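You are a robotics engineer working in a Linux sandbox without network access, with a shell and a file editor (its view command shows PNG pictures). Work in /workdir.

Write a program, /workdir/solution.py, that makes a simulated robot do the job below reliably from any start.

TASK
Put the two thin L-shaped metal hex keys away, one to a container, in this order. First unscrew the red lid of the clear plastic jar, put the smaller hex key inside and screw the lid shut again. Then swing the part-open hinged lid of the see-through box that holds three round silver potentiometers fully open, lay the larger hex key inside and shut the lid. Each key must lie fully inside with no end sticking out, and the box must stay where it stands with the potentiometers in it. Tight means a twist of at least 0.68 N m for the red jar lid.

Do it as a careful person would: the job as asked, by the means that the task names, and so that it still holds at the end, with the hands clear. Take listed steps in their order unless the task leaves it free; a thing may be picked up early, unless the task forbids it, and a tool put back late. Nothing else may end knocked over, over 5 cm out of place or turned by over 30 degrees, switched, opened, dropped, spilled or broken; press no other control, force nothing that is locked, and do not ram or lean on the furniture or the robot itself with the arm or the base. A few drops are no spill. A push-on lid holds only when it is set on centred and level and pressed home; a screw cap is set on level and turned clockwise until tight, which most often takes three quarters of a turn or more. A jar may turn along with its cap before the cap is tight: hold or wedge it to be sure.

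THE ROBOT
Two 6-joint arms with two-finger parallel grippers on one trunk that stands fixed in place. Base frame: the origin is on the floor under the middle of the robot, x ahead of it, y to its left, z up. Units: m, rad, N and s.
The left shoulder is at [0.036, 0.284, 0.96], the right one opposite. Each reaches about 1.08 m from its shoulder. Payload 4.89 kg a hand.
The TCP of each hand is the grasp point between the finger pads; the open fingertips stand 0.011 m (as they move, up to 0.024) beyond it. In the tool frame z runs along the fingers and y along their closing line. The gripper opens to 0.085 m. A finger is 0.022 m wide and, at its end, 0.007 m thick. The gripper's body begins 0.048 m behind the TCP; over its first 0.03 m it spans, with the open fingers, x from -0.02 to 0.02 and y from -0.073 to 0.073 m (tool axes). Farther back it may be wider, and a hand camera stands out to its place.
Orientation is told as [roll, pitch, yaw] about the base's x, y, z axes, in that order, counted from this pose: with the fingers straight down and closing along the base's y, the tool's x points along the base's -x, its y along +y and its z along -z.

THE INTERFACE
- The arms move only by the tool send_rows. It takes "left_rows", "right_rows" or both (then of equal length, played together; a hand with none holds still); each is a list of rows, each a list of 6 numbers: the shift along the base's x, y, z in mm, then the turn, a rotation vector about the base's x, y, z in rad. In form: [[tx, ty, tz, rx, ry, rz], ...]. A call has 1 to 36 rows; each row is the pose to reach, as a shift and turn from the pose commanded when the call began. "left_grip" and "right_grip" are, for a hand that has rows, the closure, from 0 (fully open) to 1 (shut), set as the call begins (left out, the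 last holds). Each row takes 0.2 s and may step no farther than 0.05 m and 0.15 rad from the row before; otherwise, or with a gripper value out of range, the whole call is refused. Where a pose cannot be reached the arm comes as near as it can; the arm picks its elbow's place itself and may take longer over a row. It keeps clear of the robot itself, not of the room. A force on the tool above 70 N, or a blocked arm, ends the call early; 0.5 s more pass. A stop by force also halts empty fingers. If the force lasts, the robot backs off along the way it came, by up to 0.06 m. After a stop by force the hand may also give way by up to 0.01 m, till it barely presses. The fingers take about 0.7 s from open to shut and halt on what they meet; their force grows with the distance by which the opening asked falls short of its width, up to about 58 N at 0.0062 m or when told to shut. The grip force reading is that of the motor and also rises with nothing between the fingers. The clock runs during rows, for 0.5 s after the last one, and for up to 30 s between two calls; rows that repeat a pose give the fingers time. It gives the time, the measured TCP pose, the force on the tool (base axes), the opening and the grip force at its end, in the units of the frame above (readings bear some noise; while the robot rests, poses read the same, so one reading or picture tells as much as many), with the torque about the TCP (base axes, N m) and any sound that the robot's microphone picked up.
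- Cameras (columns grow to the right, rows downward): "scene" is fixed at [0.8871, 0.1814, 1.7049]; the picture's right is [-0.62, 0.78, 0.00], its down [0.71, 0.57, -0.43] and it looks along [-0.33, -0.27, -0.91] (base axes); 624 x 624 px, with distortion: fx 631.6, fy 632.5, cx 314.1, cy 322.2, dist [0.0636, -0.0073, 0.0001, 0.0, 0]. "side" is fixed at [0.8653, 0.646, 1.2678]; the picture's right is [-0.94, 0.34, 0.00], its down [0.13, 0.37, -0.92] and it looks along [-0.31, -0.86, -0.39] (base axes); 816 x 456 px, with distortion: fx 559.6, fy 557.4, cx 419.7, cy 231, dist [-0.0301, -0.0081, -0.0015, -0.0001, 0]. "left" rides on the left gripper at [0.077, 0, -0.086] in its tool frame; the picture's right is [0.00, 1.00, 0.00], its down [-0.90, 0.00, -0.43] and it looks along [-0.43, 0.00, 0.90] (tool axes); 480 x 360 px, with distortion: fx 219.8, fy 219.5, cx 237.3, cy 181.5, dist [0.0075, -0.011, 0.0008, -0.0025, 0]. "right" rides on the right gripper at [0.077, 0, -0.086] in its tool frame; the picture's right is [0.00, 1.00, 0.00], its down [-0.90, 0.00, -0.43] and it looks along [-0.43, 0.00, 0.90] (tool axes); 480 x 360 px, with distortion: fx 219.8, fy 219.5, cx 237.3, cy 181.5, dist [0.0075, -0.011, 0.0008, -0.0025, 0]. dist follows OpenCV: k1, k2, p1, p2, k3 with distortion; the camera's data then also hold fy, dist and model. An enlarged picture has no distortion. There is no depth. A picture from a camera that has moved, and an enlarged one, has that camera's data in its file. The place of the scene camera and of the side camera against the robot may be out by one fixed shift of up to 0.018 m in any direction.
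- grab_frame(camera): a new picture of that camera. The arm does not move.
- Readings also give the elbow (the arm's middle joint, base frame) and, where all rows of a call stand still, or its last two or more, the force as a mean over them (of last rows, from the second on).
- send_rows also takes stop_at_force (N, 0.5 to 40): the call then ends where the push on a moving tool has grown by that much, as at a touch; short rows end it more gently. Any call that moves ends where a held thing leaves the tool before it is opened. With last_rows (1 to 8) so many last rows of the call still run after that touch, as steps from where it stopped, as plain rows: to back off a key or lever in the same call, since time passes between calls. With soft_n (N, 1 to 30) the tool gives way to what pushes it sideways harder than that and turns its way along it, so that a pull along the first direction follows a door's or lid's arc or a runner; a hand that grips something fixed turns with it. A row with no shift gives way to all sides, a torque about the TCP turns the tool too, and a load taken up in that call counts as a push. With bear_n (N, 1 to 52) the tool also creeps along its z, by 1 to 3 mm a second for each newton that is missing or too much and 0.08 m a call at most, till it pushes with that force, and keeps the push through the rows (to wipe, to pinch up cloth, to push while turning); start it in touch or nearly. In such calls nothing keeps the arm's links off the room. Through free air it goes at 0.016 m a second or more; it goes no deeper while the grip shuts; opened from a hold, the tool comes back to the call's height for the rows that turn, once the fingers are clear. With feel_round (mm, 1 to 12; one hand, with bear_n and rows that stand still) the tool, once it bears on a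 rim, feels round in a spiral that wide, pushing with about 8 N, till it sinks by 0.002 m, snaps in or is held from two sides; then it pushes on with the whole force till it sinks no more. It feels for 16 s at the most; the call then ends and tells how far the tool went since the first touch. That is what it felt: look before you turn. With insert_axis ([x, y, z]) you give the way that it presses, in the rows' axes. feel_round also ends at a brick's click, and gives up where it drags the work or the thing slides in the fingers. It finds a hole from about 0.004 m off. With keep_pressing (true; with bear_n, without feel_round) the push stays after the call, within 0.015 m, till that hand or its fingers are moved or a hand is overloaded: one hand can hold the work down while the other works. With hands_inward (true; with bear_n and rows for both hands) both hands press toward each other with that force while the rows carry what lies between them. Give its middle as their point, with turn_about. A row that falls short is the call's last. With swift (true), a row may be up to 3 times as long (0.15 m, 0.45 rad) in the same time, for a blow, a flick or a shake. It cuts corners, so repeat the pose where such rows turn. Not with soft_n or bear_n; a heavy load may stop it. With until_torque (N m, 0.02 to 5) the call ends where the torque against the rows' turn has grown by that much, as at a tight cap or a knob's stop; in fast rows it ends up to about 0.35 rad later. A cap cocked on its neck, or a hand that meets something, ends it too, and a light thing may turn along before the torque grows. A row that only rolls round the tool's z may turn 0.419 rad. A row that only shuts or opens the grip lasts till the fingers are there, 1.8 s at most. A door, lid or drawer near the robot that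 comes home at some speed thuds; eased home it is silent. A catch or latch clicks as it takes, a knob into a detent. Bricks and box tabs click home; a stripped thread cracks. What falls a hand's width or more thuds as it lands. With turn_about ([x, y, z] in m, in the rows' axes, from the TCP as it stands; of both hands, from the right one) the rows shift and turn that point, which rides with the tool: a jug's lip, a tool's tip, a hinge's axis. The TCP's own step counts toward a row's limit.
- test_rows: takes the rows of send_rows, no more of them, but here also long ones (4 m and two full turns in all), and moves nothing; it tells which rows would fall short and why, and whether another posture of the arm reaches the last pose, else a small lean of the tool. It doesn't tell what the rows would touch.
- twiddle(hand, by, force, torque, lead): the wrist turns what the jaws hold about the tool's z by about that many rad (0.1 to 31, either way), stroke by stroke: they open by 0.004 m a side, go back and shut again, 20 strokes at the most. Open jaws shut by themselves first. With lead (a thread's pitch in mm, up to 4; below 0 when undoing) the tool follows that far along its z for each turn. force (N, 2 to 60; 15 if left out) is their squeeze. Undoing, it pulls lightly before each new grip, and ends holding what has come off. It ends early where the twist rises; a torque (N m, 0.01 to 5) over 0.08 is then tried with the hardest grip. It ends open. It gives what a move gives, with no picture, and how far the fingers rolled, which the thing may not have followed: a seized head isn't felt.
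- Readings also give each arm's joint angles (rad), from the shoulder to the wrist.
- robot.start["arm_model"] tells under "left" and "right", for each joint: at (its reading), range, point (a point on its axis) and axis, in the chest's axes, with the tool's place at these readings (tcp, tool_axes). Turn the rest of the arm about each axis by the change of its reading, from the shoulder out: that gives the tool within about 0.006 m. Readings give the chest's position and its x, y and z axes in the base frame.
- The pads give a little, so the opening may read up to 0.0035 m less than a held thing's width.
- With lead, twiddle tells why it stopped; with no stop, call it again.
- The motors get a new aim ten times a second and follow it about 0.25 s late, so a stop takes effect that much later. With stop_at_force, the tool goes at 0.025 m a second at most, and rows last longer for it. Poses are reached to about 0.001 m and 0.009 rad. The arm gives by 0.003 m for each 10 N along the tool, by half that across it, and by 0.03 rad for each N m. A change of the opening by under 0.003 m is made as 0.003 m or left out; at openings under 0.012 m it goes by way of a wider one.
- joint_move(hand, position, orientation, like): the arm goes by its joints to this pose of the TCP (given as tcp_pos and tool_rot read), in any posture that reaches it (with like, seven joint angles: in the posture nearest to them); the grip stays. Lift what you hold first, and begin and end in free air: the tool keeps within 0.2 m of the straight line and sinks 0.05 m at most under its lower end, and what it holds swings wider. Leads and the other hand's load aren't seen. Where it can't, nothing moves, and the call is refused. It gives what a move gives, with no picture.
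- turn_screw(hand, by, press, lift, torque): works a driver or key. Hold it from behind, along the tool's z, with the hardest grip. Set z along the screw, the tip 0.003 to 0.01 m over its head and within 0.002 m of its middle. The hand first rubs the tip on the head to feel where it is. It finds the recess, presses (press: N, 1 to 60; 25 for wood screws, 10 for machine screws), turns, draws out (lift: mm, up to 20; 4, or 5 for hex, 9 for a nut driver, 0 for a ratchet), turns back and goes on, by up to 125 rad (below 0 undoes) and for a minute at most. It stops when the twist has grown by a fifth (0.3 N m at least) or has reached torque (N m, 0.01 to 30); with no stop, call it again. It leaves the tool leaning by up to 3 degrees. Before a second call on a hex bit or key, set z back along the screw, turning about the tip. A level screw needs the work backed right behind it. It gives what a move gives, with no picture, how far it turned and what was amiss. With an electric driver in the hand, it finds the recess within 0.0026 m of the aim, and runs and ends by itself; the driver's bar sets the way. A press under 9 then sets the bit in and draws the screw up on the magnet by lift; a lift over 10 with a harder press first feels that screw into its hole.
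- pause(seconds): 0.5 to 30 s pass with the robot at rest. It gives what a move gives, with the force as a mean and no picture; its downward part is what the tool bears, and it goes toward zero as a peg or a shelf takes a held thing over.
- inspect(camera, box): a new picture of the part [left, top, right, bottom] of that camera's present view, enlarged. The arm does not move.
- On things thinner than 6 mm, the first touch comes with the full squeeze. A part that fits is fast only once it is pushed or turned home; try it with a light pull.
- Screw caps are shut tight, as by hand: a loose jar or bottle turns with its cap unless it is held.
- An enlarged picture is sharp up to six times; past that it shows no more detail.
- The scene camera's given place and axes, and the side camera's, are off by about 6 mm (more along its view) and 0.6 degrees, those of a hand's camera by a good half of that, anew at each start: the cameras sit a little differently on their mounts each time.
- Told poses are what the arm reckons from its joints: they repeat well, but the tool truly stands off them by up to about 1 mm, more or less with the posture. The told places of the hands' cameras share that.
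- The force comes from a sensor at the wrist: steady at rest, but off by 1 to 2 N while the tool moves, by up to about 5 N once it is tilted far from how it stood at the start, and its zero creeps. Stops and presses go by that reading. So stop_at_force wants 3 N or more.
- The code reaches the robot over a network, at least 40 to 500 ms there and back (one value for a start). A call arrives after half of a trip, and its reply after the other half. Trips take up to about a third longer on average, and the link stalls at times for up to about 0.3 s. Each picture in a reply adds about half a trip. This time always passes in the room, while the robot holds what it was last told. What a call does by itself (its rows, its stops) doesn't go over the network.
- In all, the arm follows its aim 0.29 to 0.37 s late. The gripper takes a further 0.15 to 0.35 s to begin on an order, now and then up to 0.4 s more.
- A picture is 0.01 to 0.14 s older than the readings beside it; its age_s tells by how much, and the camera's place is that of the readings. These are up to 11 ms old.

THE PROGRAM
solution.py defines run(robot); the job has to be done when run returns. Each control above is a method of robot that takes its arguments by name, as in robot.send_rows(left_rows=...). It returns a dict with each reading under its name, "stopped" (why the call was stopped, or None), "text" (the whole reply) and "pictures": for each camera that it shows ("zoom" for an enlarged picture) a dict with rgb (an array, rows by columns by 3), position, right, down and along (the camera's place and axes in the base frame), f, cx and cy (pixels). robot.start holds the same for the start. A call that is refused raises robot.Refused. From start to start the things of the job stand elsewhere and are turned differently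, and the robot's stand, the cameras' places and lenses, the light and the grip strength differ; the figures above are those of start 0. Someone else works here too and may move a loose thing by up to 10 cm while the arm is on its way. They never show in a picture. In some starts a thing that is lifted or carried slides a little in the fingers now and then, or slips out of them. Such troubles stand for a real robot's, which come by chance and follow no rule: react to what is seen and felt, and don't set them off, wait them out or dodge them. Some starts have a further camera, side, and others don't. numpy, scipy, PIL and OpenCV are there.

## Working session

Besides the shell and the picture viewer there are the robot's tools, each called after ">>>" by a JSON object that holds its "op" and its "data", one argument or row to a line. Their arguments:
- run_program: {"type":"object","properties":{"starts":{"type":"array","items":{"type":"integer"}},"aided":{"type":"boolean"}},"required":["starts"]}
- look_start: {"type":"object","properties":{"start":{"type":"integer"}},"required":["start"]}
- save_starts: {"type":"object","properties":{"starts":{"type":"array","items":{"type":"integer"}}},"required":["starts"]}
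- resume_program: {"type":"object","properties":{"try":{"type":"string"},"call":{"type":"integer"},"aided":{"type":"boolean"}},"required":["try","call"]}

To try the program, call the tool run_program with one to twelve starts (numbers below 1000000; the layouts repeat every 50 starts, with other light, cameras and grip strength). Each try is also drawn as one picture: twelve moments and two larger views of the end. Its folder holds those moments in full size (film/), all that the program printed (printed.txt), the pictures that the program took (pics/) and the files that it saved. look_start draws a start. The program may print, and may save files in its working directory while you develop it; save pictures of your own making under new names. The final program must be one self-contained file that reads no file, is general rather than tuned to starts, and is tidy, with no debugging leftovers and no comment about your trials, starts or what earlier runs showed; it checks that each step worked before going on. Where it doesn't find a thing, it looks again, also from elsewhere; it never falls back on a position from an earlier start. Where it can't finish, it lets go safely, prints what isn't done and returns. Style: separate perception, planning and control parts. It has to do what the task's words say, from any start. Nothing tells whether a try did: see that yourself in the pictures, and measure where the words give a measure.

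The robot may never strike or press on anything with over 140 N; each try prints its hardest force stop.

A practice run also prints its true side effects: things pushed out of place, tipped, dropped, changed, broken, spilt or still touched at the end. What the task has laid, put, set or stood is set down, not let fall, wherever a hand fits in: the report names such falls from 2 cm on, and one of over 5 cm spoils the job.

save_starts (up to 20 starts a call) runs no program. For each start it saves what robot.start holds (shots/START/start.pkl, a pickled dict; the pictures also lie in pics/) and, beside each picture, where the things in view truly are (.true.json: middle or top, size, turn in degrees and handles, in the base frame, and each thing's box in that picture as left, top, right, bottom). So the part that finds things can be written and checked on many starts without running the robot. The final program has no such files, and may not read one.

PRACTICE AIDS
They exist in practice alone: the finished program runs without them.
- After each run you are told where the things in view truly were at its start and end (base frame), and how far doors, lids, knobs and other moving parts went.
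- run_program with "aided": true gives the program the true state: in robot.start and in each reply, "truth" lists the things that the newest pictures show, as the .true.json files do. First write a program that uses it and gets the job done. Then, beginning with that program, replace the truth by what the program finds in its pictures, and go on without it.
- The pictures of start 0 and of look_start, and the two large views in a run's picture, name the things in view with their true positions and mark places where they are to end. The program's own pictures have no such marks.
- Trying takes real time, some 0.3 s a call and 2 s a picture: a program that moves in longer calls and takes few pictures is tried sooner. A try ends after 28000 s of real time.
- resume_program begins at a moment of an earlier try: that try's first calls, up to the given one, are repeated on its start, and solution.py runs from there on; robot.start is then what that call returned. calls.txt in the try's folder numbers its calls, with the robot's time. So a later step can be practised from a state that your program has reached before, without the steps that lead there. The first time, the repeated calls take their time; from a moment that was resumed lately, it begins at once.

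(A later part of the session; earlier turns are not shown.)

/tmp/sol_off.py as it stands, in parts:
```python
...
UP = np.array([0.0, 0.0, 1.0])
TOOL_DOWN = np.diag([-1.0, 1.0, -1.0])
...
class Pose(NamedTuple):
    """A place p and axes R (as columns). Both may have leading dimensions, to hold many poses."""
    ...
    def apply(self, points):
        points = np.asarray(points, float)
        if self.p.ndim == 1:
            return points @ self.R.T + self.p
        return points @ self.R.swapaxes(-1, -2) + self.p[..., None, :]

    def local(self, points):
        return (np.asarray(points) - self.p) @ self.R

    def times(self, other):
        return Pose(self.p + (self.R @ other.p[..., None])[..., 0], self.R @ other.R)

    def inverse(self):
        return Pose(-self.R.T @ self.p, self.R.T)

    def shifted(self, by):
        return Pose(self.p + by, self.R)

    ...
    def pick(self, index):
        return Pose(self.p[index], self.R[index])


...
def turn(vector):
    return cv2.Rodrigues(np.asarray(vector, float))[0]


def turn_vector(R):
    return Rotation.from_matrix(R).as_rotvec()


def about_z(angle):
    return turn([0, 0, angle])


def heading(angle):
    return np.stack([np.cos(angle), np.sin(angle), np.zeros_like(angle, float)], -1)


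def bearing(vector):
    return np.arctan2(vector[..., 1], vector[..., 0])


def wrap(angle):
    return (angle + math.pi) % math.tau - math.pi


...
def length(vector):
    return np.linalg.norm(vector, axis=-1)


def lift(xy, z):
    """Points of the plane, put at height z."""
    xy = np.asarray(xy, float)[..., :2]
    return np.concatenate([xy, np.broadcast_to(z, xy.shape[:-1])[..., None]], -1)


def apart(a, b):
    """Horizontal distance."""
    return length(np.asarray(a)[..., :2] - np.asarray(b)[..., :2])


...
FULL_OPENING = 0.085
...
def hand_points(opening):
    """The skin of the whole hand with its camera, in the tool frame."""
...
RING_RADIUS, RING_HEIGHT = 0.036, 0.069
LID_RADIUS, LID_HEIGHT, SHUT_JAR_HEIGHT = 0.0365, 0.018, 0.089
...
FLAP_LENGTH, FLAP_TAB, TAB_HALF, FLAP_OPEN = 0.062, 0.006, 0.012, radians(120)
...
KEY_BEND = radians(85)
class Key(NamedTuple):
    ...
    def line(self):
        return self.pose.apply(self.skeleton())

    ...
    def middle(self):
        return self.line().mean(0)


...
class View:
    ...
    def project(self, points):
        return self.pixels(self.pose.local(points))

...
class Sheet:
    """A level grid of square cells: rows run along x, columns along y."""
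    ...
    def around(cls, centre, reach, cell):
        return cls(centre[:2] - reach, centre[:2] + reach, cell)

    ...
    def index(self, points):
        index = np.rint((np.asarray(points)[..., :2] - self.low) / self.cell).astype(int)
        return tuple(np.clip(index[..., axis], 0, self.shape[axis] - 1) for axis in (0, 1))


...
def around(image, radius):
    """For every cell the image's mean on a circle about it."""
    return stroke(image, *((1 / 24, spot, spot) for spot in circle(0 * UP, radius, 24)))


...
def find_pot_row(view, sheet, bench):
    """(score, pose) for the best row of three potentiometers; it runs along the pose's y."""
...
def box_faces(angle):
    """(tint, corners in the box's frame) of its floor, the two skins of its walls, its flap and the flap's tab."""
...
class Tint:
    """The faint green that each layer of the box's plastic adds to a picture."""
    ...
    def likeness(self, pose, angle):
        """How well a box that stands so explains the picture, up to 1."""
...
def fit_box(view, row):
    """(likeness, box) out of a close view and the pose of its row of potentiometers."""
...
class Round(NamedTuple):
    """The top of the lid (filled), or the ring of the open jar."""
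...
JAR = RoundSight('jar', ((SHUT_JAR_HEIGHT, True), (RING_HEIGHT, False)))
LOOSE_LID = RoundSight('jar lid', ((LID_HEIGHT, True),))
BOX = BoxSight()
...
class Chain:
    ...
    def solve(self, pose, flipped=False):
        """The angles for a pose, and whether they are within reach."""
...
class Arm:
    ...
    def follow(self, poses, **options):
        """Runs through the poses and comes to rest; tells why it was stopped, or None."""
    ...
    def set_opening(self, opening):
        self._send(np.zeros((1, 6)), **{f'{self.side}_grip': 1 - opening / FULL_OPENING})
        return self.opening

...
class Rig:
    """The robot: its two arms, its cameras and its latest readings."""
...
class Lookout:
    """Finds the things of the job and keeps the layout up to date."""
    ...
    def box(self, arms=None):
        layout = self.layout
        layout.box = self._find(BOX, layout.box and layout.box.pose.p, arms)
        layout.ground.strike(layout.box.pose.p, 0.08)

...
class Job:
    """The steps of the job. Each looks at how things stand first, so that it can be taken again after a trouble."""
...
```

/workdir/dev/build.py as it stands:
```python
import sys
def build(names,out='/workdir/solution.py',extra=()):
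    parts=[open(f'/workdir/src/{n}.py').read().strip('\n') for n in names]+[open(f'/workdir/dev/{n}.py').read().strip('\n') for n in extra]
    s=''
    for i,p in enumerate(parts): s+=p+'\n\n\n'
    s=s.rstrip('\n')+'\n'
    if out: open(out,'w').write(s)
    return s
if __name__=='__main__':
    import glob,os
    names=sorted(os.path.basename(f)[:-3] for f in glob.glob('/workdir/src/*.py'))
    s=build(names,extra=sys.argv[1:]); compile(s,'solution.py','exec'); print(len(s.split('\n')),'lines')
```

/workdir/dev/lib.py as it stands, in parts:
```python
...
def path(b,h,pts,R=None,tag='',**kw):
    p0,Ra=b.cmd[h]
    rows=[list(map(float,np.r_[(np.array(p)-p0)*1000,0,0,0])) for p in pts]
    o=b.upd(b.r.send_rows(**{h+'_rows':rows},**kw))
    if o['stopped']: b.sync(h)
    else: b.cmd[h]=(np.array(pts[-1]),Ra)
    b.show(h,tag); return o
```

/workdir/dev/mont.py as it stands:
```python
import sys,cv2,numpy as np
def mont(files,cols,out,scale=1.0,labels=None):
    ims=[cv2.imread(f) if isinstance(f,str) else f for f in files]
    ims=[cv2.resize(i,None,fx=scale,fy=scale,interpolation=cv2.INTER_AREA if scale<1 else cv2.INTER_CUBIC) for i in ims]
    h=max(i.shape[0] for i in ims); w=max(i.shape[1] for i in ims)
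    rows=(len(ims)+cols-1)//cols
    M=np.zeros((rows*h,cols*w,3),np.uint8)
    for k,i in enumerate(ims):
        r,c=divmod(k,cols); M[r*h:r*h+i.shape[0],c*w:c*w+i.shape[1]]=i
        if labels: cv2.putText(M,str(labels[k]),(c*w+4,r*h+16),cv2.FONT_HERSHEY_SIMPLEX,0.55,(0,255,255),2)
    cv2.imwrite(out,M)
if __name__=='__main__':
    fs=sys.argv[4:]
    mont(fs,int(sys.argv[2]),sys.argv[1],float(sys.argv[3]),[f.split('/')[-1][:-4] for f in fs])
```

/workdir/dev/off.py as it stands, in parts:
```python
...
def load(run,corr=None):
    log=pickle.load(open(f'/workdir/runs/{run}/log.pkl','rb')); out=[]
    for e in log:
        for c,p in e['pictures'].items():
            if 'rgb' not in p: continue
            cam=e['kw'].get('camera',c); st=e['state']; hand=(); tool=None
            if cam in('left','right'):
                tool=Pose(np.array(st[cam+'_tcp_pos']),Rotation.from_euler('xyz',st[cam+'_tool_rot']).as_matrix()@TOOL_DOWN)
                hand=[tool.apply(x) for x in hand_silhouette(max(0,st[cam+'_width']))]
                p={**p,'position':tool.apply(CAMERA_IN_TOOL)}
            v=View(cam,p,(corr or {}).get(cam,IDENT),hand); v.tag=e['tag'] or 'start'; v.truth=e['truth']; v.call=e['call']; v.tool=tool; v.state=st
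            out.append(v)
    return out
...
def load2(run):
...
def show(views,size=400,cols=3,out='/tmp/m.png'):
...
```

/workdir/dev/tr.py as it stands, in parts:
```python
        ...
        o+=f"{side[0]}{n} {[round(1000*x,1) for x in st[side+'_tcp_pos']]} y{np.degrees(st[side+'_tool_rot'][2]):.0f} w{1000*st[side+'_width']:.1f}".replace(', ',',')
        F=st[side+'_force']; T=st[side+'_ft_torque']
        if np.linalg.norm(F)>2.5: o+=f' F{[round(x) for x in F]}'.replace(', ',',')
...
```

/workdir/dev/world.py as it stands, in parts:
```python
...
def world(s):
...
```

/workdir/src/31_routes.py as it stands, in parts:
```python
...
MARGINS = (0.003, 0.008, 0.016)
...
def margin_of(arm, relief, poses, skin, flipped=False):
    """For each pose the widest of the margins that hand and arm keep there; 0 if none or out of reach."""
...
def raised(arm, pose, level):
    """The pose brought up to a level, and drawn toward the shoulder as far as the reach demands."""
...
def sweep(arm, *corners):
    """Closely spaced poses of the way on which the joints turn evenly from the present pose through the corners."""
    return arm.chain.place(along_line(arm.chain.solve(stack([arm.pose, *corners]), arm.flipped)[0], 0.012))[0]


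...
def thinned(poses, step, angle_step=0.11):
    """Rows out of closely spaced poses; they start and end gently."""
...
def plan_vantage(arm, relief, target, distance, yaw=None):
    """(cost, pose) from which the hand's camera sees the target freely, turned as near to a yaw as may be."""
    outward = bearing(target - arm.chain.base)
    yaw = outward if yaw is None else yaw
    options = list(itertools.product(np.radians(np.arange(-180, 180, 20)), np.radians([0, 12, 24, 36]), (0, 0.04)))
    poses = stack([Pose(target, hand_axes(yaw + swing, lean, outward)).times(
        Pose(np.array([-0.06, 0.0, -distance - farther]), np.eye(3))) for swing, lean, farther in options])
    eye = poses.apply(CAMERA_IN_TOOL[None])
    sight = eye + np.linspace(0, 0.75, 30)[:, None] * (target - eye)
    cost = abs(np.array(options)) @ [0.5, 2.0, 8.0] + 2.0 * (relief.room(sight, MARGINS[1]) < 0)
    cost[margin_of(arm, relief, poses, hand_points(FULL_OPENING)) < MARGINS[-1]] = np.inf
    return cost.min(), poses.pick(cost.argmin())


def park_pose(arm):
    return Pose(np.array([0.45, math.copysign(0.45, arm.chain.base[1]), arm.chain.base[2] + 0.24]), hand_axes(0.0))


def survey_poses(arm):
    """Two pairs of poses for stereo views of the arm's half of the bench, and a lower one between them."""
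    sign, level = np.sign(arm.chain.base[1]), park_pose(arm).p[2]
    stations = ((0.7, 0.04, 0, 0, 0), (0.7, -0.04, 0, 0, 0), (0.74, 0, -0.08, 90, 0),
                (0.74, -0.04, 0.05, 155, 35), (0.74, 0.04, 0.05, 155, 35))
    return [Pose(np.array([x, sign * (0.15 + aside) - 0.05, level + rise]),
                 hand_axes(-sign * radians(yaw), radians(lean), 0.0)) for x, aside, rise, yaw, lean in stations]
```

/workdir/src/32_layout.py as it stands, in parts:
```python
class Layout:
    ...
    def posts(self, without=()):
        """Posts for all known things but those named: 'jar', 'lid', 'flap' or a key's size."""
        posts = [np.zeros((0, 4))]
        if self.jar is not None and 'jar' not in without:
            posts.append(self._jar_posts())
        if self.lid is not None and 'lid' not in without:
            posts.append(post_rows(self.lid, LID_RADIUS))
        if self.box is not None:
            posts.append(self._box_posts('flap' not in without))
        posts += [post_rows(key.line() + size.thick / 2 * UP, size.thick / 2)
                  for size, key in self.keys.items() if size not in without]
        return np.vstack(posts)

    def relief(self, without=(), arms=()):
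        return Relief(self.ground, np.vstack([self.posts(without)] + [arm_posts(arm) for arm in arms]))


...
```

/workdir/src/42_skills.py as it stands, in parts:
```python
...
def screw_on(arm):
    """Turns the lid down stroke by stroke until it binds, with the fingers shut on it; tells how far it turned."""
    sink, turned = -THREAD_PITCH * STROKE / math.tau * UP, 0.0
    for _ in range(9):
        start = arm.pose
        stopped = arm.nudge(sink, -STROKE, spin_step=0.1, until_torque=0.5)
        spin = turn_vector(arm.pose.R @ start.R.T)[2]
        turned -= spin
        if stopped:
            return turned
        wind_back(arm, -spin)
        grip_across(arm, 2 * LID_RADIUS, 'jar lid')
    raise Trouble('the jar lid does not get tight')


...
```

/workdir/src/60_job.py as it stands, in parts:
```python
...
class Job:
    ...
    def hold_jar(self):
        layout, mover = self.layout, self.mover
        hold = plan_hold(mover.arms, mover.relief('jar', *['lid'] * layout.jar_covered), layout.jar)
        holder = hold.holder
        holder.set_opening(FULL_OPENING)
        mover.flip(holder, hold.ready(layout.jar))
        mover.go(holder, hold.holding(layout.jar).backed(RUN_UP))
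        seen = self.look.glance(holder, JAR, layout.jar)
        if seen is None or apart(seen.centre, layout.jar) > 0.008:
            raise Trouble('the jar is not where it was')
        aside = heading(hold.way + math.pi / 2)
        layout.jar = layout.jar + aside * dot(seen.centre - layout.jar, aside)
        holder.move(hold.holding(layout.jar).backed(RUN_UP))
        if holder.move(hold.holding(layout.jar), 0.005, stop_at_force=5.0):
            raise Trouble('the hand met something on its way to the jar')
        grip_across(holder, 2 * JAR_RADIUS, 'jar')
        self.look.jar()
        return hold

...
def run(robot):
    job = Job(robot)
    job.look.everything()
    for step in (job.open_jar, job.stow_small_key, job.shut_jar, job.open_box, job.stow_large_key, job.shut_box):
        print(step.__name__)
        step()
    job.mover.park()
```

```bash
cd /workdir && python - <<'E'
s=open('src/32_layout.py').read()
s=s.replace("if self.lid is not None and 'lid' not in without:","if self.lid is not None and ('jar' if self.jar_covered else 'lid') not in without:")
open('src/32_layout.py','w').write(s)
s=open('src/60_job.py').read()
s=s.replace("mover.relief('jar', *['lid'] * layout.jar_covered)","mover.relief('jar')")
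open('src/60_job.py','w').write(s)
E
cat > dev/mock.py <<'E'
# kinematic stand-in for the robot and the sights: tests planners and control flow offline
exec(open('/workdir/dev/world.py').read())
import traceback
class Mock:
    class Refused(Exception): pass
    def __init__(s,n):
        rig,s.T=world(n); s.start=rig.robot.start; s.r={k:v for k,v in s.start.items() if k!='pictures'}
        s.P={k:a.pose for k,a in rig.arms.items()}; s.chain={k:a.chain for k,a in rig.arms.items()}; s.w={'left':0.085,'right':0.085}; s.held={'left':None,'right':None}
        T=s.T; T.lid=T.jar+SHUT_JAR_HEIGHT*UP; s.turned=4.7; s.n=0; s.tq=0; s.inside={}
    def out(s,stopped=None):
        s.n+=1
        for k,p in s.P.items():
            s.r[k+'_tcp_pos']=p.p; s.r[k+'_tool_rot']=Rotation.from_matrix(p.R@TOOL_DOWN).as_euler('xyz'); s.r[k+'_width']=s.w[k]; s.r[k+'_ft_torque']=[0,0,s.tq]
        return {**s.r,'stopped':stopped,'text':''}
    def joint_move(s,hand,position,orientation,like):
        s.P[hand]=Pose(np.array(position),Rotation.from_euler('xyz',orientation).as_matrix()@TOOL_DOWN); return s.out()
    def send_rows(s,**kw):
        k='left' if 'left_rows' in kw else 'right'; rows=np.array(kw[k+'_rows']); T=s.T; p0=s.P[k]; stopped=None
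        assert 1<=len(rows)<=36,len(rows)
        R=[turn(r[3:]) for r in np.vstack([np.zeros(6),rows])]
        assert length(np.diff(np.vstack([np.zeros(3),rows[:,:3]]),axis=0)).max()<=50
        for a,b in zip(R,R[1:]):
            v=turn_vector(b@a.T); assert length(v)<=0.15 or (length(np.cross(v,p0.R[:,2]))<0.003 and length(v)<0.419),v
        if k+'_grip' in kw:
            w=(1-kw[k+'_grip'])*0.085; h=s.held[k]
            if w>s.w[k] and h:
                s.held[k]=None; s.tq=0
                if isinstance(h,tuple) and isinstance(h[0],KeySize):
                    key=T.keys[h[0]]
                    if key.middle[2]>0.872: s.inside[h[0]]=key; T.keys.pop(h[0])
            elif w<s.w[k]:
                if p0.R[2,2]>-0.5 and apart(p0.p,T.jar)<0.008: w=0.0796; s.held[k]='jar'
                elif length(p0.p-T.lid)<0.008: w=0.073; s.held[k]=('lid',T.lid-p0.p)
                elif w==0:
                    for size,key in T.keys.items():
                        if length(key.line()-p0.apply([0,0,0.023])).min()<0.012:
                            ways=[key.pose.R@heading(a) for a in(0.,KEY_BEND)]; sk=min((wrap(2*(bearing(p0.R[:,0])-bearing(x)))/2 for x in ways),key=abs)
                            c=key.line()[abs(p0.local(key.line())[:,1]).argmin()]
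                            kp=Pose(c+about_z(sk)@(key.pose.p-c),about_z(sk)@key.pose.R)
                            w=size.thick; s.held[k]=(size,p0.inverse().times(kp))
            s.w[k]=w
        h=s.held[k]
        for r in rows:
            p=Pose(p0.p+r[:3]/1000,turn(r[3:])@p0.R)
            if 'stop_at_force' in kw:
                low=p.apply(hand_points(s.w[k]))[:,2].min(); floor=0.86
                if h and h[0]=='lid': low=p.p[2]+h[1][2]-LID_HEIGHT; floor=0.86+(0.0735 if apart(p.p,T.jar)<0.01 else 0)
                elif apart(p.p,T.box.pose.p)<0.04 and not h: floor=0.898
                if low<floor and r[2]<0: p=p.shifted((floor-low)*UP); stopped='touch'
            if h and h[0]=='lid' and apart(p.p,T.jar)<0.01 and p.p[2]<0.96:
                d=-turn_vector(p.R@s.P[k].R.T)[2]; s.turned=max(0,s.turned+d); s.tq=max(0,(s.turned-4.7)*20)*(d>=0)
                if 'until_torque' in kw and s.tq>0.5: stopped='tight'; s.turned=4.72
            s.P[k]=p
            if stopped: break
        if h and h[0]=='lid': T.lid=p.p+h[1]
        elif isinstance(h,tuple): T.keys[h[0]]=T.keys[h[0]]._replace(pose=p.times(h[1]))
        if not h and s.w[k]==0 and apart(p0.p,T.box.pose.p)<0.12 and len(rows)>10 and p0.p[2]<1.02 and length(p.p-p0.p)<0.15 and apart(p.p,T.box.pose.p)<0.06:
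            T.box=T.box._replace(angle=FLAP_OPEN if T.box.angle<2 else 0.0)
        return s.out(stopped)
class FV: 
    def __init__(s,*a): pass
def patch(m):
    T=m.T; g=globals()
    def sv(rig):
        for arm in rig.arms.values():
            arm.set_opening(0.02)
            for pose in [park_pose(arm)]+survey_poses(arm)+[park_pose(arm)]: arm.follow(thinned(sweep(arm,pose),0.04))
        return T.ground
    g['survey']=sv; Rig.close_up=lambda *a:None
    def truth(sight):
        if sight is JAR: return Round(T.lid,True) if T.jar_covered else Round(T.jar+RING_HEIGHT*UP,False)
        if sight is LOOSE_LID: return None if T.jar_covered else Round(T.lid,True)
        if sight is BOX: return T.box
        return T.keys.get(sight.size)
    def place(f): return f.centre if isinstance(f,Round) else f.pose.p if isinstance(f,Box) else f.middle
    def spots(self,sight,views): f=truth(sight); return [] if f is None else [lift(place(f),0.86)]
    def glance(self,arm,sight,p): f=truth(sight); return f if f is not None and apart(place(f),p)<0.025 else None
    Lookout._spots=spots; Lookout.glance=glance
    if os.path.exists('/workdir/dev/mockx.py'): exec(open('/workdir/dev/mockx.py').read(),{**g,'m':m})
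import builtins
if __name__=='__main__':
  for n in (map(int,sys.argv[1:]) if sys.argv[1:] else range(50)):
    m=Mock(n); patch(m); t=time.time(); lines=[]
    print=lambda *a: lines.append(' '.join(map(str,a)))
    try: run(m); res=''
    except Exception as e: res=traceback.format_exc()[-500:] if not isinstance(e,Trouble) else 'TROUBLE %s in %s'%(e,[f.name for f in traceback.extract_tb(e.__traceback__)][2:])
    builtins.print(n,m.n,'calls %.0fs'%(time.time()-t),len(m.inside),'%.0f'%math.degrees(m.T.box.angle),res,[l for l in lines if 'rouble' in l or 'not done' in l.lower()] or '')
E
timeout 500 python -u dev/mock.py 0 1 10 22
```

```text
0 133 calls 5s 1 0 TROUBLE the left hand does not get into the box in ['stow_large_key', 'plan_into_box'] 
1 21 calls 0s 0 50 TROUBLE no free way for the right arm to [ 0.821 -0.233  0.972] in ['everything', 'key', '_find', '_face', 'go', '_travel', 'plan_route'] 
10 161 calls 6s 1 0 TROUBLE the left hand does not get into the box in ['stow_large_key', 'plan_into_box'] 
22 148 calls 5s 1 0 TROUBLE the left hand does not get into the box in ['stow_large_key', 'plan_into_box'] 
```

```bash
cd /workdir && python - <<'E'
s=open('dev/mock.py').read()
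a=s.index("        if not h and s.w[k]==0 and apart(p0.p,T.box"); b=s.index("        return s.out(stopped)")
s=s[:a]+s[b:]
s=s.replace("    Lookout._spots=spots;","""    def pf(self,arm,poses):
        PF(self,arm,poses); T.box=T.box._replace(angle=FLAP_OPEN if poses[-1].p[0]>poses[0].p[0] else 0.0)
    Job.push_flap=pf
    Lookout._spots=spots;""").replace("def patch(m):","PF=Job.push_flap\ndef patch(m):")
open('dev/mock.py','w').write(s)
E
cat > /tmp/a.py <<'E'
__name__='x'
exec(open('/workdir/dev/mock.py').read())
m=Mock(1); patch(m)
PR=plan_route
def plan_route(arm,relief,goal):
    try: return PR(arm,relief,goal)
    except Trouble:
        print(arm.pose.p,arm.chain.solve(arm.pose),goal.p,arm.chain.solve(goal))
        poses=sweep(arm,raised(arm,arm.pose,1.1),raised(arm,goal,1.1),goal); mg=margin_of(arm,relief,poses,hand_points(arm.opening))
        print(poses.p[mg==0][[0,-1]],(mg==0).sum(),len(mg), arm.chain.solve(poses.pick(mg==0))[0][[0,-1]]); raise
run(m)
E
python /tmp/a.py 2>&1 | head
```

```text
[0.7952 0.0334 0.972 ] (array([ 0.3966,  1.0225,  0.465 ,  0.0833, -0.    , -0.1558]), np.True_) [ 0.821  -0.2334  0.972 ] (array([ 0.0684,  0.7347,  0.9929, -0.1568,  0.    , -0.1719]), np.True_)
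[[ 0.821  -0.2334  0.972 ]
 [ 0.821  -0.2334  0.972 ]] 1 94 [[ 0.0684  0.7347  0.9929 -0.1568  0.     -0.1719]
 [ 0.0684  0.7347  0.9929 -0.1568  0.     -0.1719]]
Traceback (most recent call last):
  File "/tmp/a.py", line 11, in <module>
    run(m)
    ~~~^^^
  File "/tmp/sol_off.py", line 1799, in run
    job.look.everything()
```

```bash
cd /workdir && python - <<'E'
s=open('src/31_routes.py').read()
s=s.replace("""    cost[margin_of(arm, relief, poses, hand_points(FULL_OPENING)) < MARGINS[-1]] = np.inf
""","""    skin = np.vstack([hand_points(opening) for opening in (arm.opening, FULL_OPENING / 2, FULL_OPENING)])
    cost[margin_of(arm, relief, poses, skin) < MARGINS[-1]] = np.inf
""")
open('src/31_routes.py','w').write(s)
E
timeout 550 python -u dev/mock.py 2>&1 | awk 'NF>6 || $5!=2 {print; next} {n++} END {print n, "ok"}' | cut -c1-220; python dev/build.py rec
```

```text
5 132 calls 4s 1 120 TROUBLE the right arm does not reach [ 0.871 -0.043  0.934] in ['stow_large_key', 'take_key', 'go', '_travel', 'plan_route'] 
15 67 calls 2s 0 50 TROUBLE the left arm does not reach [0.89  0.085 0.934] in ['stow_small_key', 'take_key', 'go', '_travel', 'plan_route'] 
33 66 calls 2s 0 50 TROUBLE the right arm does not reach [ 0.903 -0.135  0.934] in ['stow_small_key', 'take_key', 'go', '_travel', 'plan_route'] 
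37 66 calls 2s 0 50 TROUBLE the right arm does not reach [ 0.881 -0.067  0.934] in ['stow_small_key', 'take_key', 'go', '_travel', 'plan_route'] 
46 ok
1851 lines
```

>>> {"op": "run_program", "data": {
  "starts": [0],
  "aided": true
}}

```text
start 0: the program ran to its end; ended at 435 s after 181 calls; force stops 0; side effects: hex key is still touched; picture: runs/016_start0/film.png
truly, at the start (base frame, m): plastic jar middle [0.82, -0.17, 0.903], turned -90.0 degrees; small hex key middle [0.792, -0.084, 0.862], turned 159.0 degrees; clear box lid middle [0.831, 0.03, 0.922], turned to 49.7 degrees (shut 0.0, open 120.0); large hex key middle [0.741, 0.186, 0.862], turned -84.0 degrees; clear parts box middle [0.82, 0.03, 0.878], turned -90.0 degrees; red jar lid middle [0.82, -0.17, 0.94], turned -90.0 degrees; tape hook middle [0.743, 0.352, 0.872], slid to -0.0 (shut 0.0, open 0.045); small tape measure middle [0.765, 0.384, 0.873], turned -90.0 degrees; vice jaw middle [0.621, 0.42, 0.812], slid to -0.0 (shut 0.0, open 0.1); potentiometer shaft middle [0.823, 0.062, 0.887], turned to -0.0 degrees (shut 0.0, open 300.0); volume potentiometer middle [0.82, 0.062, 0.873], turned -90.0 degrees; potentiometer shaft middle [0.823, 0.031, 0.887], turned to 0.0 degrees (shut 0.0, open 300.0); potentiometer shaft middle [0.823, 0.0, 0.887], turned to -0.0 degrees (shut 0.0, open 300.0)
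truly, at the end (base frame, m): plastic jar middle [0.819, -0.171, 0.903], turned -93.0 degrees; small hex key middle [0.828, -0.159, 0.866], turned 175.0 degrees; clear box lid middle [0.868, 0.03, 0.925], turned to 120.0 degrees (shut 0.0, open 120.0); large hex key middle [0.74, 0.186, 0.888], turned -84.0 degrees; clear parts box middle [0.82, 0.03, 0.878], turned -90.0 degrees; potentiometer shaft middle [0.823, 0.062, 0.887], turned to 0.0 degrees (shut 0.0, open 300.0); volume potentiometer middle [0.82, 0.062, 0.873], turned -90.0 degrees; potentiometer shaft middle [0.823, 0.031, 0.887], turned to 0.0 degrees (shut 0.0, open 300.0); volume potentiometer middle [0.82, 0.03, 0.873], turned -82.0 degrees; tape hook middle [0.743, 0.352, 0.872], slid to -0.0 (shut 0.0, open 0.045); potentiometer shaft middle [0.823, 0.0, 0.887], turned to 0.0 degrees (shut 0.0, open 300.0); volume potentiometer middle [0.82, -0.001, 0.873], turned -74.0 degrees; small tape measure middle [0.765, 0.384, 0.873], turned -90.0 degrees; tester switch middle [0.939, 0.096, 0.88], turned to -12.0 degrees (shut -12.0, open 12.0); mahogany chip middle [0.95, 0.24, 0.865], turned -75.0 degrees; coil tester middle [0.99, 0.14, 0.881], turned -90.0 degrees
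truly, parts that move: clear box lid turns from 0 (shut) to 120 (open) degrees: 49.7 at the start, 49.7 to 120 on the way, 120 at the end; tape hook slides from 0 (shut) to 45 (open) mm: -0 at the start, -0 to -0 on the way, -0 at the end; vice jaw slides from 0 (shut) to 100 (open) mm: -0 at the start, -0 to -0 on the way, -0 at the end; potentiometer shaft turns from 0 (shut) to 300 (open) degrees: -0 at the start, -0 to -0 on the way, 0 at the end; potentiometer shaft turns from 0 (shut) to 300 (open) degrees: 0 at the start, 0 to 0 on the way, 0 at the end; potentiometer shaft turns from 0 (shut) to 300 (open) degrees: -0 at the start, -0 to -0 on the way, 0 at the end; long clamp head slides from -40 (shut) to 39 (open) mm: 0 at the start, 0 to 0 on the way, 0 at the end; long clamp jaw slides from -3 (shut) to 8 (open) mm: -0.5 at the start, -0.5 to -0.5 on the way, -0.5 at the end
CRASH run
    try: _run(r)
         ~~~~^^^
  File "solution.py", line 1803, in run
    step()
    ~~~~^^
  File "solution.py", line 1780, in stow_large_key
    poses = plan_into_box(arm, mover.relief(), grasp.held, layout.box)
  File "solution.py", line 1147, in plan_into_box
    raise Trouble(f'the {arm.side} hand does not get into the box')
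<run_path>.Trouble: the left hand does not get into the box
```

```bash
cd /workdir && head -12 runs/016_start0/out.txt | cut -c1-250; python dev/tr.py 0 43 160 | cut -c1-170
```

```text
#43 open_jar
#84 stow_small_key
#100 jar from above Round(centre=array([ 0.81997262, -0.16943275,  0.92955879]), filled=False) [ 0.81952243 -0.16973458  0.86055879]
#107 shut_jar
#122 lid from above Round(centre=array([ 0.73715511, -0.31158233,  0.87855879]), filled=True) [ 0.7379016  -0.31146215  0.87855879]
#139 turned 4.455638258280784
#152 twist 1.01
#161 open_box
#169 flap 8.835679679174063
#169 stow_large_key
Traceback (most recent call last):
  File "solution.py", line 1846, in run
43 everything/key/glance PIC left
44 open_jar/hold_jar/set_opening l1 [828.8,-80.8,982.6] y-14 w85.0
45 open_jar/hold_jar/flip/park l24 [460.2,448.3,1201.4] y-0 w85.0
46 open_jar/hold_jar/flip/park l2 [450.7,450.0,1199.3] y0 w85.0
47 open_jar/hold_jar/flip/change_posture l0 [662.2,-86.5,1116.5] y153 w85.0 F[-5,-1,-2] T0.47
48 open_jar/hold_jar/go l11 [757.1,-135.8,917.1] y153 w85.0 F[-5,-1,-2] T0.48
49 open_jar/hold_jar/glance PIC left
50 open_jar/hold_jar l2 [757.0,-136.1,918.5] y151 w85.0 F[-5,-1,-1] T0.47
51 open_jar/hold_jar l15 [816.4,-166.6,899.2] y153 w85.0 F[-5,0,-1] T0.42
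52 open_jar/hold_jar/grip_across/set_opening l1 [816.3,-166.5,899.3] y153 w79.6 F[-5,0,-1] T0.37
53 open_jar/hold_jar/jar/_face/go r20 [849.7,-158.3,1078.9] y18 w19.5
54 open_jar/hold_jar/jar/glance PIC right
55 open_jar/set_opening r1 [849.7,-158.5,1079.1] y18 w85.0
56 open_jar/go r21 [820.1,-169.1,985.0] y-76 w85.0 L(820,-170,941,-90.0,0)
57 open_jar/come_down r7 [819.8,-170.3,949.8] y-76 w85.0 L(820,-170,940,-90.0,0)
58 open_jar/unscrew/grip_across/set_opening r1 [819.7,-170.2,950.1] y-76 w74.1 L(820,-170,941,-90.0,0)
59 open_jar/unscrew r15 [819.2,-170.3,951.6] y20 w74.1 F[0,-1,4] L(820,-170,942,6.0,0)
60 open_jar/unscrew/wind_back/set_opening r1 [819.2,-170.5,951.7] y20 w85.0 J(820,-170,903,-90.0,1) L(820,-170,942,6.0,1)
61 open_jar/unscrew/wind_back r7 [819.5,-170.0,950.3] y-76 w85.0
62 open_jar/unscrew/grip_across/set_opening r1 [819.7,-170.0,950.8] y-76 w73.3 J(820,-170,903,-90.0,0)
63 open_jar/unscrew r15 [819.6,-170.1,951.7] y20 w73.3 F[1,2,3] L(820,-170,943,102.0,0)
64 open_jar/unscrew/wind_back/set_opening r1 [819.6,-170.5,950.8] y20 w85.0 J(820,-170,903,-90.0,1) L(820,-170,943,101.0,1)
65 open_jar/unscrew/wind_back r7 [819.6,-170.5,951.0] y-76 w85.0
66 open_jar/unscrew/grip_across/set_opening r1 [819.8,-170.4,951.4] y-76 w72.9 F[1,1,3] J(820,-170,903,-90.0,0) L(820,-170,943,101.0,0)
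67 open_jar/unscrew r15 [819.4,-170.1,952.1] y20 w72.9 F[2,1,2] L(819,-170,944,-163.0,0)
68 open_jar/unscrew/wind_back/set_opening r1 [819.3,-170.3,951.3] y20 w85.0 L(820,-170,944,-163.0,0)
69 open_jar/unscrew/wind_back r7 [819.3,-170.4,951.8] y-76 w85.0
70 open_jar/unscrew/grip_across/set_opening r1 [819.6,-170.5,952.5] y-76 w73.7
71 open_jar/unscrew r15 [819.6,-170.3,952.9] y20 w73.7 L(819,-170,944,-66.0,1)
72 open_jar/unscrew r8 [819.1,-170.1,967.2] y20 w73.7 L(819,-170,958,-66.0,1)
73 open_jar r4 [818.9,-170.2,981.6] y20 w73.7 L(819,-170,973,-66.0,1)
74 open_jar/go r24 [739.5,-311.8,907.6] y20 w73.7 L(739,-312,899,-66.0,0)
75 open_jar/go r2 [738.5,-312.6,903.4] y20 w73.7 L(738,-313,895,-66.0,0)
76 open_jar/set_down r4 [737.9,-311.8,886.0] y20 w73.7 L(738,-312,877,-66.0,1)
77 open_jar/set_down/touch_down r8 [738.0,-311.9,877.8] y20 w73.7 STOP stopped in row 6 (right hand): the force L(738,-312,869,-66.0,1)
78 open_jar/set_down/set_opening r1 [738.0,-311.9,877.9] y20 w85.0 L(738,-312,869,-66.0,0)
79 open_jar/set_down r5 [738.0,-311.4,918.1] y20 w85.0
80 open_jar/unflip/park r18 [449.8,-449.6,1199.1] y0 w85.0
81 open_jar/unflip/set_opening l1 [816.2,-166.5,899.5] y153 w85.0 F[-5,0,-1] T0.44
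82 open_jar/unflip l7 [756.3,-135.3,917.3] y153 w85.0 F[-5,0,-2] T0.41
83 open_jar/unflip l8 [662.1,-85.7,1111.2] y153 w85.0 F[-5,0,-2] T0.42
84 open_jar/unflip/change_posture l0 [449.7,449.8,1200.4] y-0 w85.0
85 stow_small_key/jar/_face/go r20 [848.9,-160.2,1079.6] y18 w85.0
86 stow_small_key/jar/glance PIC right
87 stow_small_key/take_key/key/_face/go r11 [850.5,-94.9,1012.7] y-15 w85.0
88 stow_small_key/take_key/key/glance PIC right
89 stow_small_key/take_key/set_opening r1 [850.5,-94.9,1012.8] y-15 w19.9
90 stow_small_key/take_key/go r14 [795.5,-95.8,934.4] y-56 w19.5
91 stow_small_key/take_key/glance PIC right
92 stow_small_key/take_key r3 [793.5,-94.9,910.6] y-56 w19.5
93 stow_small_key/take_key/pinch r4 [793.9,-94.4,891.8] y-56 w19.9
94 stow_small_key/take_key/pinch/touch_down r8 [794.0,-94.4,884.2] y-56 w19.9 STOP stopped in row 7 (right hand): the force
95 stow_small_key/take_key/pinch r2 [793.9,-94.4,884.2] y-56 w19.9
96 stow_small_key/take_key/pinch/set_opening r1 [794.0,-94.4,884.3] y-56 w3.5 s(794,-83,862,157.0,0)
97 stow_small_key/take_key/pinch r6 [794.1,-94.6,909.6] y-56 w3.5 s(794,-83,887,157.0,0)
98 stow_small_key PIC right
99 stow_small_key/go r13 [815.6,-180.3,982.7] y-60 w3.5 s(816,-169,960,153.0,1)
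100 stow_small_key/glance PIC right
101 stow_small_key PIC right
102 stow_small_key/let_in r11 [815.4,-179.7,946.0] y-60 w3.5 s(816,-168,923,153.0,1)
103 stow_small_key/let_in r7 [819.5,-169.8,928.2] y-60 w3.5 s(820,-158,906,153.0,0)
104 stow_small_key/let_in/set_opening r1 [819.5,-169.9,928.3] y-60 w10.1 s(829,-157,866,178.0,0)
105 stow_small_key/let_in r8 [814.9,-180.2,992.8] y-60 w10.1
106 stow_small_key/jar/_face/go r18 [850.3,-158.8,1079.4] y18 w10.1
107 stow_small_key/jar/glance PIC right
108 shut_jar/hold_jar/set_opening l1 [450.0,449.8,1199.9] y-0 w85.0
109 shut_jar/hold_jar/flip/park r20 [449.9,-450.5,1199.5] y0 w10.1
110 shut_jar/hold_jar/flip/change_posture l0 [662.8,-86.6,1116.3] y151 w85.0 F[-6,0,-1] T0.43
111 shut_jar/hold_jar/go l11 [756.5,-136.0,917.9] y153 w85.0 F[-6,0,-1] T0.47
112 shut_jar/hold_jar/glance PIC left
113 shut_jar/hold_jar l2 [756.3,-136.1,917.7] y151 w85.0 F[-6,0,-1] T0.48
114 shut_jar/hold_jar l16 [816.6,-166.4,898.8] y151 w85.0 F[-6,0,-1] T0.48
115 shut_jar/hold_jar/grip_across/set_opening l1 [816.4,-166.2,899.1] y151 w79.6 F[-6,0,-1] T0.49 J(821,-170,903,-90.0,0)
116 shut_jar/hold_jar/jar/_face/go r20 [849.9,-158.5,1079.3] y18 w10.1
117 shut_jar/hold_jar/jar/glance PIC right
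118 shut_jar/loose_lid/_face/go r9 [797.4,-302.9,1008.9] y9 w10.1
119 shut_jar/loose_lid/glance PIC right
120 shut_jar/set_opening r1 [797.4,-302.8,1008.8] y9 w85.0
121 shut_jar/go r8 [737.9,-311.5,913.7] y20 w85.0
122 shut_jar/glance PIC right
123 shut_jar/come_down r7 [738.5,-311.4,878.6] y20 w85.0
124 shut_jar/grip_across/set_opening r1 [738.4,-311.4,878.8] y20 w73.7
125 shut_jar r6 [738.2,-311.4,903.3] y20 w73.7 L(738,-312,894,-66.0,0)
126 shut_jar/go r24 [821.5,-169.5,982.6] y20 w73.7 L(821,-170,973,-66.0,0)
127 shut_jar/go r2 [820.0,-169.7,976.2] y20 w73.7 L(819,-170,967,-66.0,0)
128 shut_jar PIC right
129 shut_jar/seat_lid/touch_down r17 [819.9,-169.4,964.5] y20 w73.7 STOP stopped in row 9 (right hand): the force L(820,-170,955,-66.0,0)
130 shut_jar/seat_lid/feel_round r3 [818.0,-169.4,953.5] y20 w73.7 F[9,-1,7] J(818,-170,903,-91.0,1) L(818,-170,944,-66.0,1) s(827,-157,866,178.0,1)
131 shut_jar/screw_on r18 [817.6,-169.7,952.3] y-76 w73.7 F[8,-3,5] J(818,-169,903,-91.0,1) L(818,-169,943,-162.0,1)
132 shut_jar/screw_on/wind_back/set_opening r1 [819.6,-170.2,952.4] y-76 w85.0 J(821,-170,903,-90.0,1) L(820,-170,943,-162.0,1) s(829,-157,866,178.0,1)
133 shut_jar/screw_on/wind_back r7 [815.2,-168.3,948.3] y20 w85.0 J(820,-170,903,-91.0,1)
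134 shut_jar/screw_on/grip_across/set_opening r1 [815.9,-170.0,949.9] y20 w72.9 F[6,-3,2] J(820,-169,903,-90.0,1) L(820,-169,943,-162.0,1)
135 shut_jar/screw_on r18 [816.5,-168.0,948.8] y-76 w72.9 F[6,3,3] J(818,-172,903,-91.0,1) L(818,-172,942,102.0,0) s(827,-159,866,177.0,1)
136 shut_jar/screw_on/wind_back/set_opening r1 [816.9,-167.5,948.9] y-76 w85.0 J(820,-170,903,-91.0,1) L(820,-170,942,102.0,1) s(829,-157,866,177.0,1)
137 shut_jar/screw_on/wind_back r7 [815.1,-168.4,947.0] y20 w85.0
138 shut_jar/screw_on/grip_across/set_opening r1 [815.9,-170.2,948.6] y19 w73.3 F[2,-2,4] J(820,-169,903,-91.0,1) L(820,-169,942,102.0,1)
139 shut_jar/screw_on r18 [815.8,-168.6,947.8] y-44 w73.3 F[3,1,0] T-0.72 STOP stopped in row 13 (right hand): the torq J(819,-171,903,-91.0,0) L(819,-171,941,39.0,1) s(8
140 shut_jar/tighten/set_opening r1 [815.8,-168.5,947.9] y-43 w85.0 J(819,-171,903,-92.0,0) L(819,-171,941,37.0,0) s(828,-158,866,176.0,0)
141 shut_jar/tighten/rest r3 [815.8,-168.5,947.8] y-43 w85.0 J(819,-171,903,-92.0,1) L(819,-171,941,37.0,1) s(828,-159,866,176.0,1)
142 shut_jar/tighten/grip_across/set_opening r1 [815.8,-168.5,948.2] y-43 w72.9
143 shut_jar/tighten r2 [815.8,-168.6,948.2] y-44 w72.9 T0.58 J(819,-171,903,-93.0,1) L(819,-171,941,36.0,1) s(828,-159,866,175.0,1)
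144 shut_jar/tighten r2 [815.8,-168.6,948.2] y-45 w72.9 F[3,-1,0] T0.78 L(819,-171,941,35.0,1)
145 shut_jar/tighten r2 [815.8,-168.5,948.2] y-46 w72.9 T0.82 J(819,-171,903,-94.0,1) L(819,-171,941,34.0,1)
146 shut_jar/tighten r2 [815.8,-168.5,948.2] y-47 w72.9 T0.86 L(818,-171,941,33.0,1) s(828,-159,866,174.0,1)
147 shut_jar/tighten r2 [815.9,-168.5,948.2] y-48 w72.9 F[3,1,-1] T0.88 L(818,-171,941,32.0,1) s(829,-159,866,174.0,1)
148 shut_jar/tighten r2 [815.8,-168.5,948.2] y-49 w72.9 T0.94
149 shut_jar/tighten r2 [815.9,-168.5,948.2] y-50 w72.9 T0.98 L(818,-171,941,31.0,1)
150 shut_jar/tighten r2 [815.9,-168.4,948.2] y-50 w72.9 T1.00 L(818,-171,941,30.0,1)
151 shut_jar/tighten r2 [815.9,-168.4,948.2] y-51 w72.9 T0.98 J(819,-172,903,-94.0,1) L(818,-171,941,29.0,1)
152 shut_jar/tighten r2 [816.0,-168.4,948.2] y-52 w72.9 T1.03 J(819,-172,903,-95.0,1) s(829,-160,866,174.0,1)
153 shut_jar/set_opening r1 [815.9,-168.4,948.2] y-54 w85.0 J(819,-171,903,-93.0,1) L(819,-171,941,31.0,1) s(828,-159,866,175.0,1)
154 shut_jar r5 [815.5,-168.6,987.9] y-54 w85.0
155 shut_jar/jar/_face/go r17 [850.1,-158.9,1079.4] y19 w85.0
156 shut_jar/jar/glance PIC right
157 shut_jar/unflip/park r20 [450.5,-450.9,1199.4] y-0 w85.0
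158 shut_jar/unflip/set_opening l1 [815.5,-167.4,899.4] y150 w85.0 F[-5,0,-2] T0.42 J(819,-171,903,-93.0,0) L(819,-171,941,30.0,0) s(828,-159,866,175.0,0)
159 shut_jar/unflip l7 [756.2,-135.0,916.9] y150 w85.0 F[-5,0,-2] T0.42
160 shut_jar/unflip l8 [663.1,-83.9,1110.7] y150 w85.0 F[-5,0,-2] T0.38
```

```bash
cd /workdir && python dev/tr.py 0 161 181 | cut -c1-150; cat > /tmp/a.py <<'E'
exec(open('/workdir/dev/off.py').read())
V,L=load2('0'); print([(k,v.tag.split('/')[1]) for k,v in V.items() if isinstance(k,int) and k>160])
show([V[k] for k in (49,98,101,107,112,128,163,169,181) if k in V],size=380)
E
python /tmp/a.py
```

```text
161 shut_jar/unflip/change_posture l0 [449.7,450.1,1199.7] y-0 w85.0
162 open_box/box/_face/go l22 [823.4,29.1,1021.7] y-27 w85.0
163 open_box/box/glance PIC left
164 open_box/push_flap/set_opening l1 [823.3,29.1,1021.7] y-27 w0.0
165 open_box/push_flap/go l13 [744.7,31.5,947.1] y-0 w0.0 F[-2,-2,-2] T0.31
166 open_box/push_flap l24 [834.0,31.9,964.9] y0 w0.0 F[-3,-2,-2] T0.31 F(120.0,)
167 open_box/push_flap l3 [817.1,31.6,979.6] y0 w0.0 F[-2,-2,-2] T0.28
168 open_box/box/_face/go l13 [850.3,17.0,1018.9] y-27 w0.0
169 open_box/box/glance PIC left
170 stow_large_key/take_key/key/_face/go l10 [802.5,166.1,972.2] y-19 w0.0
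171 stow_large_key/take_key/key/glance PIC left
172 stow_large_key/take_key/set_opening l1 [802.5,166.0,972.2] y-19 w19.9
173 stow_large_key/take_key/go l19 [750.4,185.2,935.0] y65 w19.9
174 stow_large_key/take_key/glance PIC left
175 stow_large_key/take_key l3 [749.0,183.9,909.8] y65 w19.9
176 stow_large_key/take_key/pinch l4 [748.2,183.7,891.8] y65 w19.9
177 stow_large_key/take_key/pinch/touch_down l8 [748.3,183.5,884.3] y65 w19.9 STOP stopped in row 7 (left hand): the force 
178 stow_large_key/take_key/pinch l2 [748.2,183.5,884.3] y65 w19.9
179 stow_large_key/take_key/pinch/set_opening l1 [748.2,183.5,884.4] y65 w4.3 K(740,186,862,-84.0,0)
180 stow_large_key/take_key/pinch l6 [747.9,183.6,910.0] y65 w4.3 K(740,186,888,-84.0,0)
181 stow_large_key PIC left
[(163, 'box'), (169, 'box'), (171, 'take_key'), (174, 'take_key'), (181, 'close_up')]
```

View /tmp/m.png

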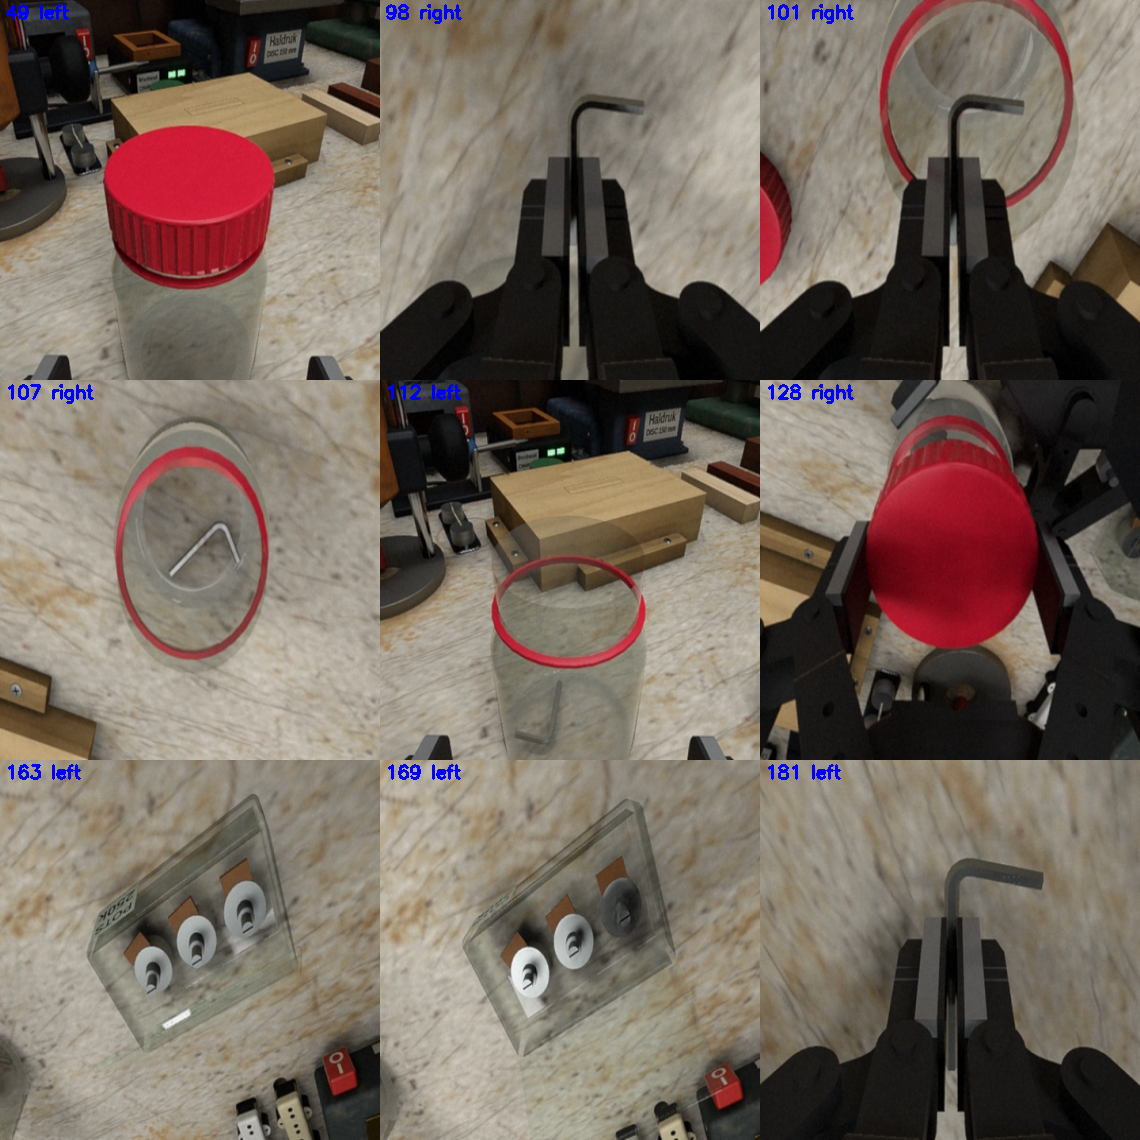

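```bash
cd /workdir && cat > /tmp/a.py <<'E'
exec(open('/workdir/dev/off.py').read())
V,L=load2('0'); H=L.ground.height; ims=[]
for k in(163,169):
    v=V[k]; s,row=find_pot_row(v,Sheet.around(np.array([.82,.03]),0.06,0.0005),H); lk,b=fit_box(v,row); print(s,row.p,lk,b.pose.p,b.pose.R[0,0],math.degrees(b.angle))
    t=Tint(v)
    for yaw in(0,math.pi):
        P=Pose(np.array([.82,.03,H]),about_z(yaw)); print(np.round([t.likeness(P,radians(a)) for a in range(0,125,10)],2))
    g=np.log(np.float32(v.rgb)+5)@np.float32([-0.59,1,-0.41]); g=cv2.GaussianBlur(g,(0,0),1.5); g-=np.median(g)
    im=cv2.cvtColor(np.uint8(np.clip(100+g*2500,0,255)),8); ims.append(im.copy())
    for _,f in box_faces(radians(50 if k==163 else 120)): cv2.polylines(im,[np.int32(v.project(f+[.82,.03,H]))],True,(0,0,255),1)
    ims.append(im)
show(ims,450,2)
E
python /tmp/a.py
```

```text
0.6749916944182741 [0.823  0.0325 0.8606] 0.5192761421203613 [0.8222 0.0317 0.8606] 0.9999797950914885 48.71956736307862
[0.37 0.31 0.37 0.37 0.35 0.42 0.27 0.28 0.26 0.27 0.27 0.27 0.28]
[0.35 0.32 0.3  0.3  0.3  0.3  0.32 0.38 0.28 0.33 0.32 0.39 0.33]
0.6486701664693485 [0.823  0.033  0.8606] 0.40689346194267273 [0.8197 0.0318 0.8606] 0.9999986071654555 9.174626972789705
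[0.29 0.33 0.25 0.26 0.26 0.24 0.27 0.23 0.23 0.23 0.23 0.24 0.27]
[0.3  0.31 0.32 0.31 0.28 0.31 0.29 0.29 0.28 0.3  0.17 0.2  0.19]
```

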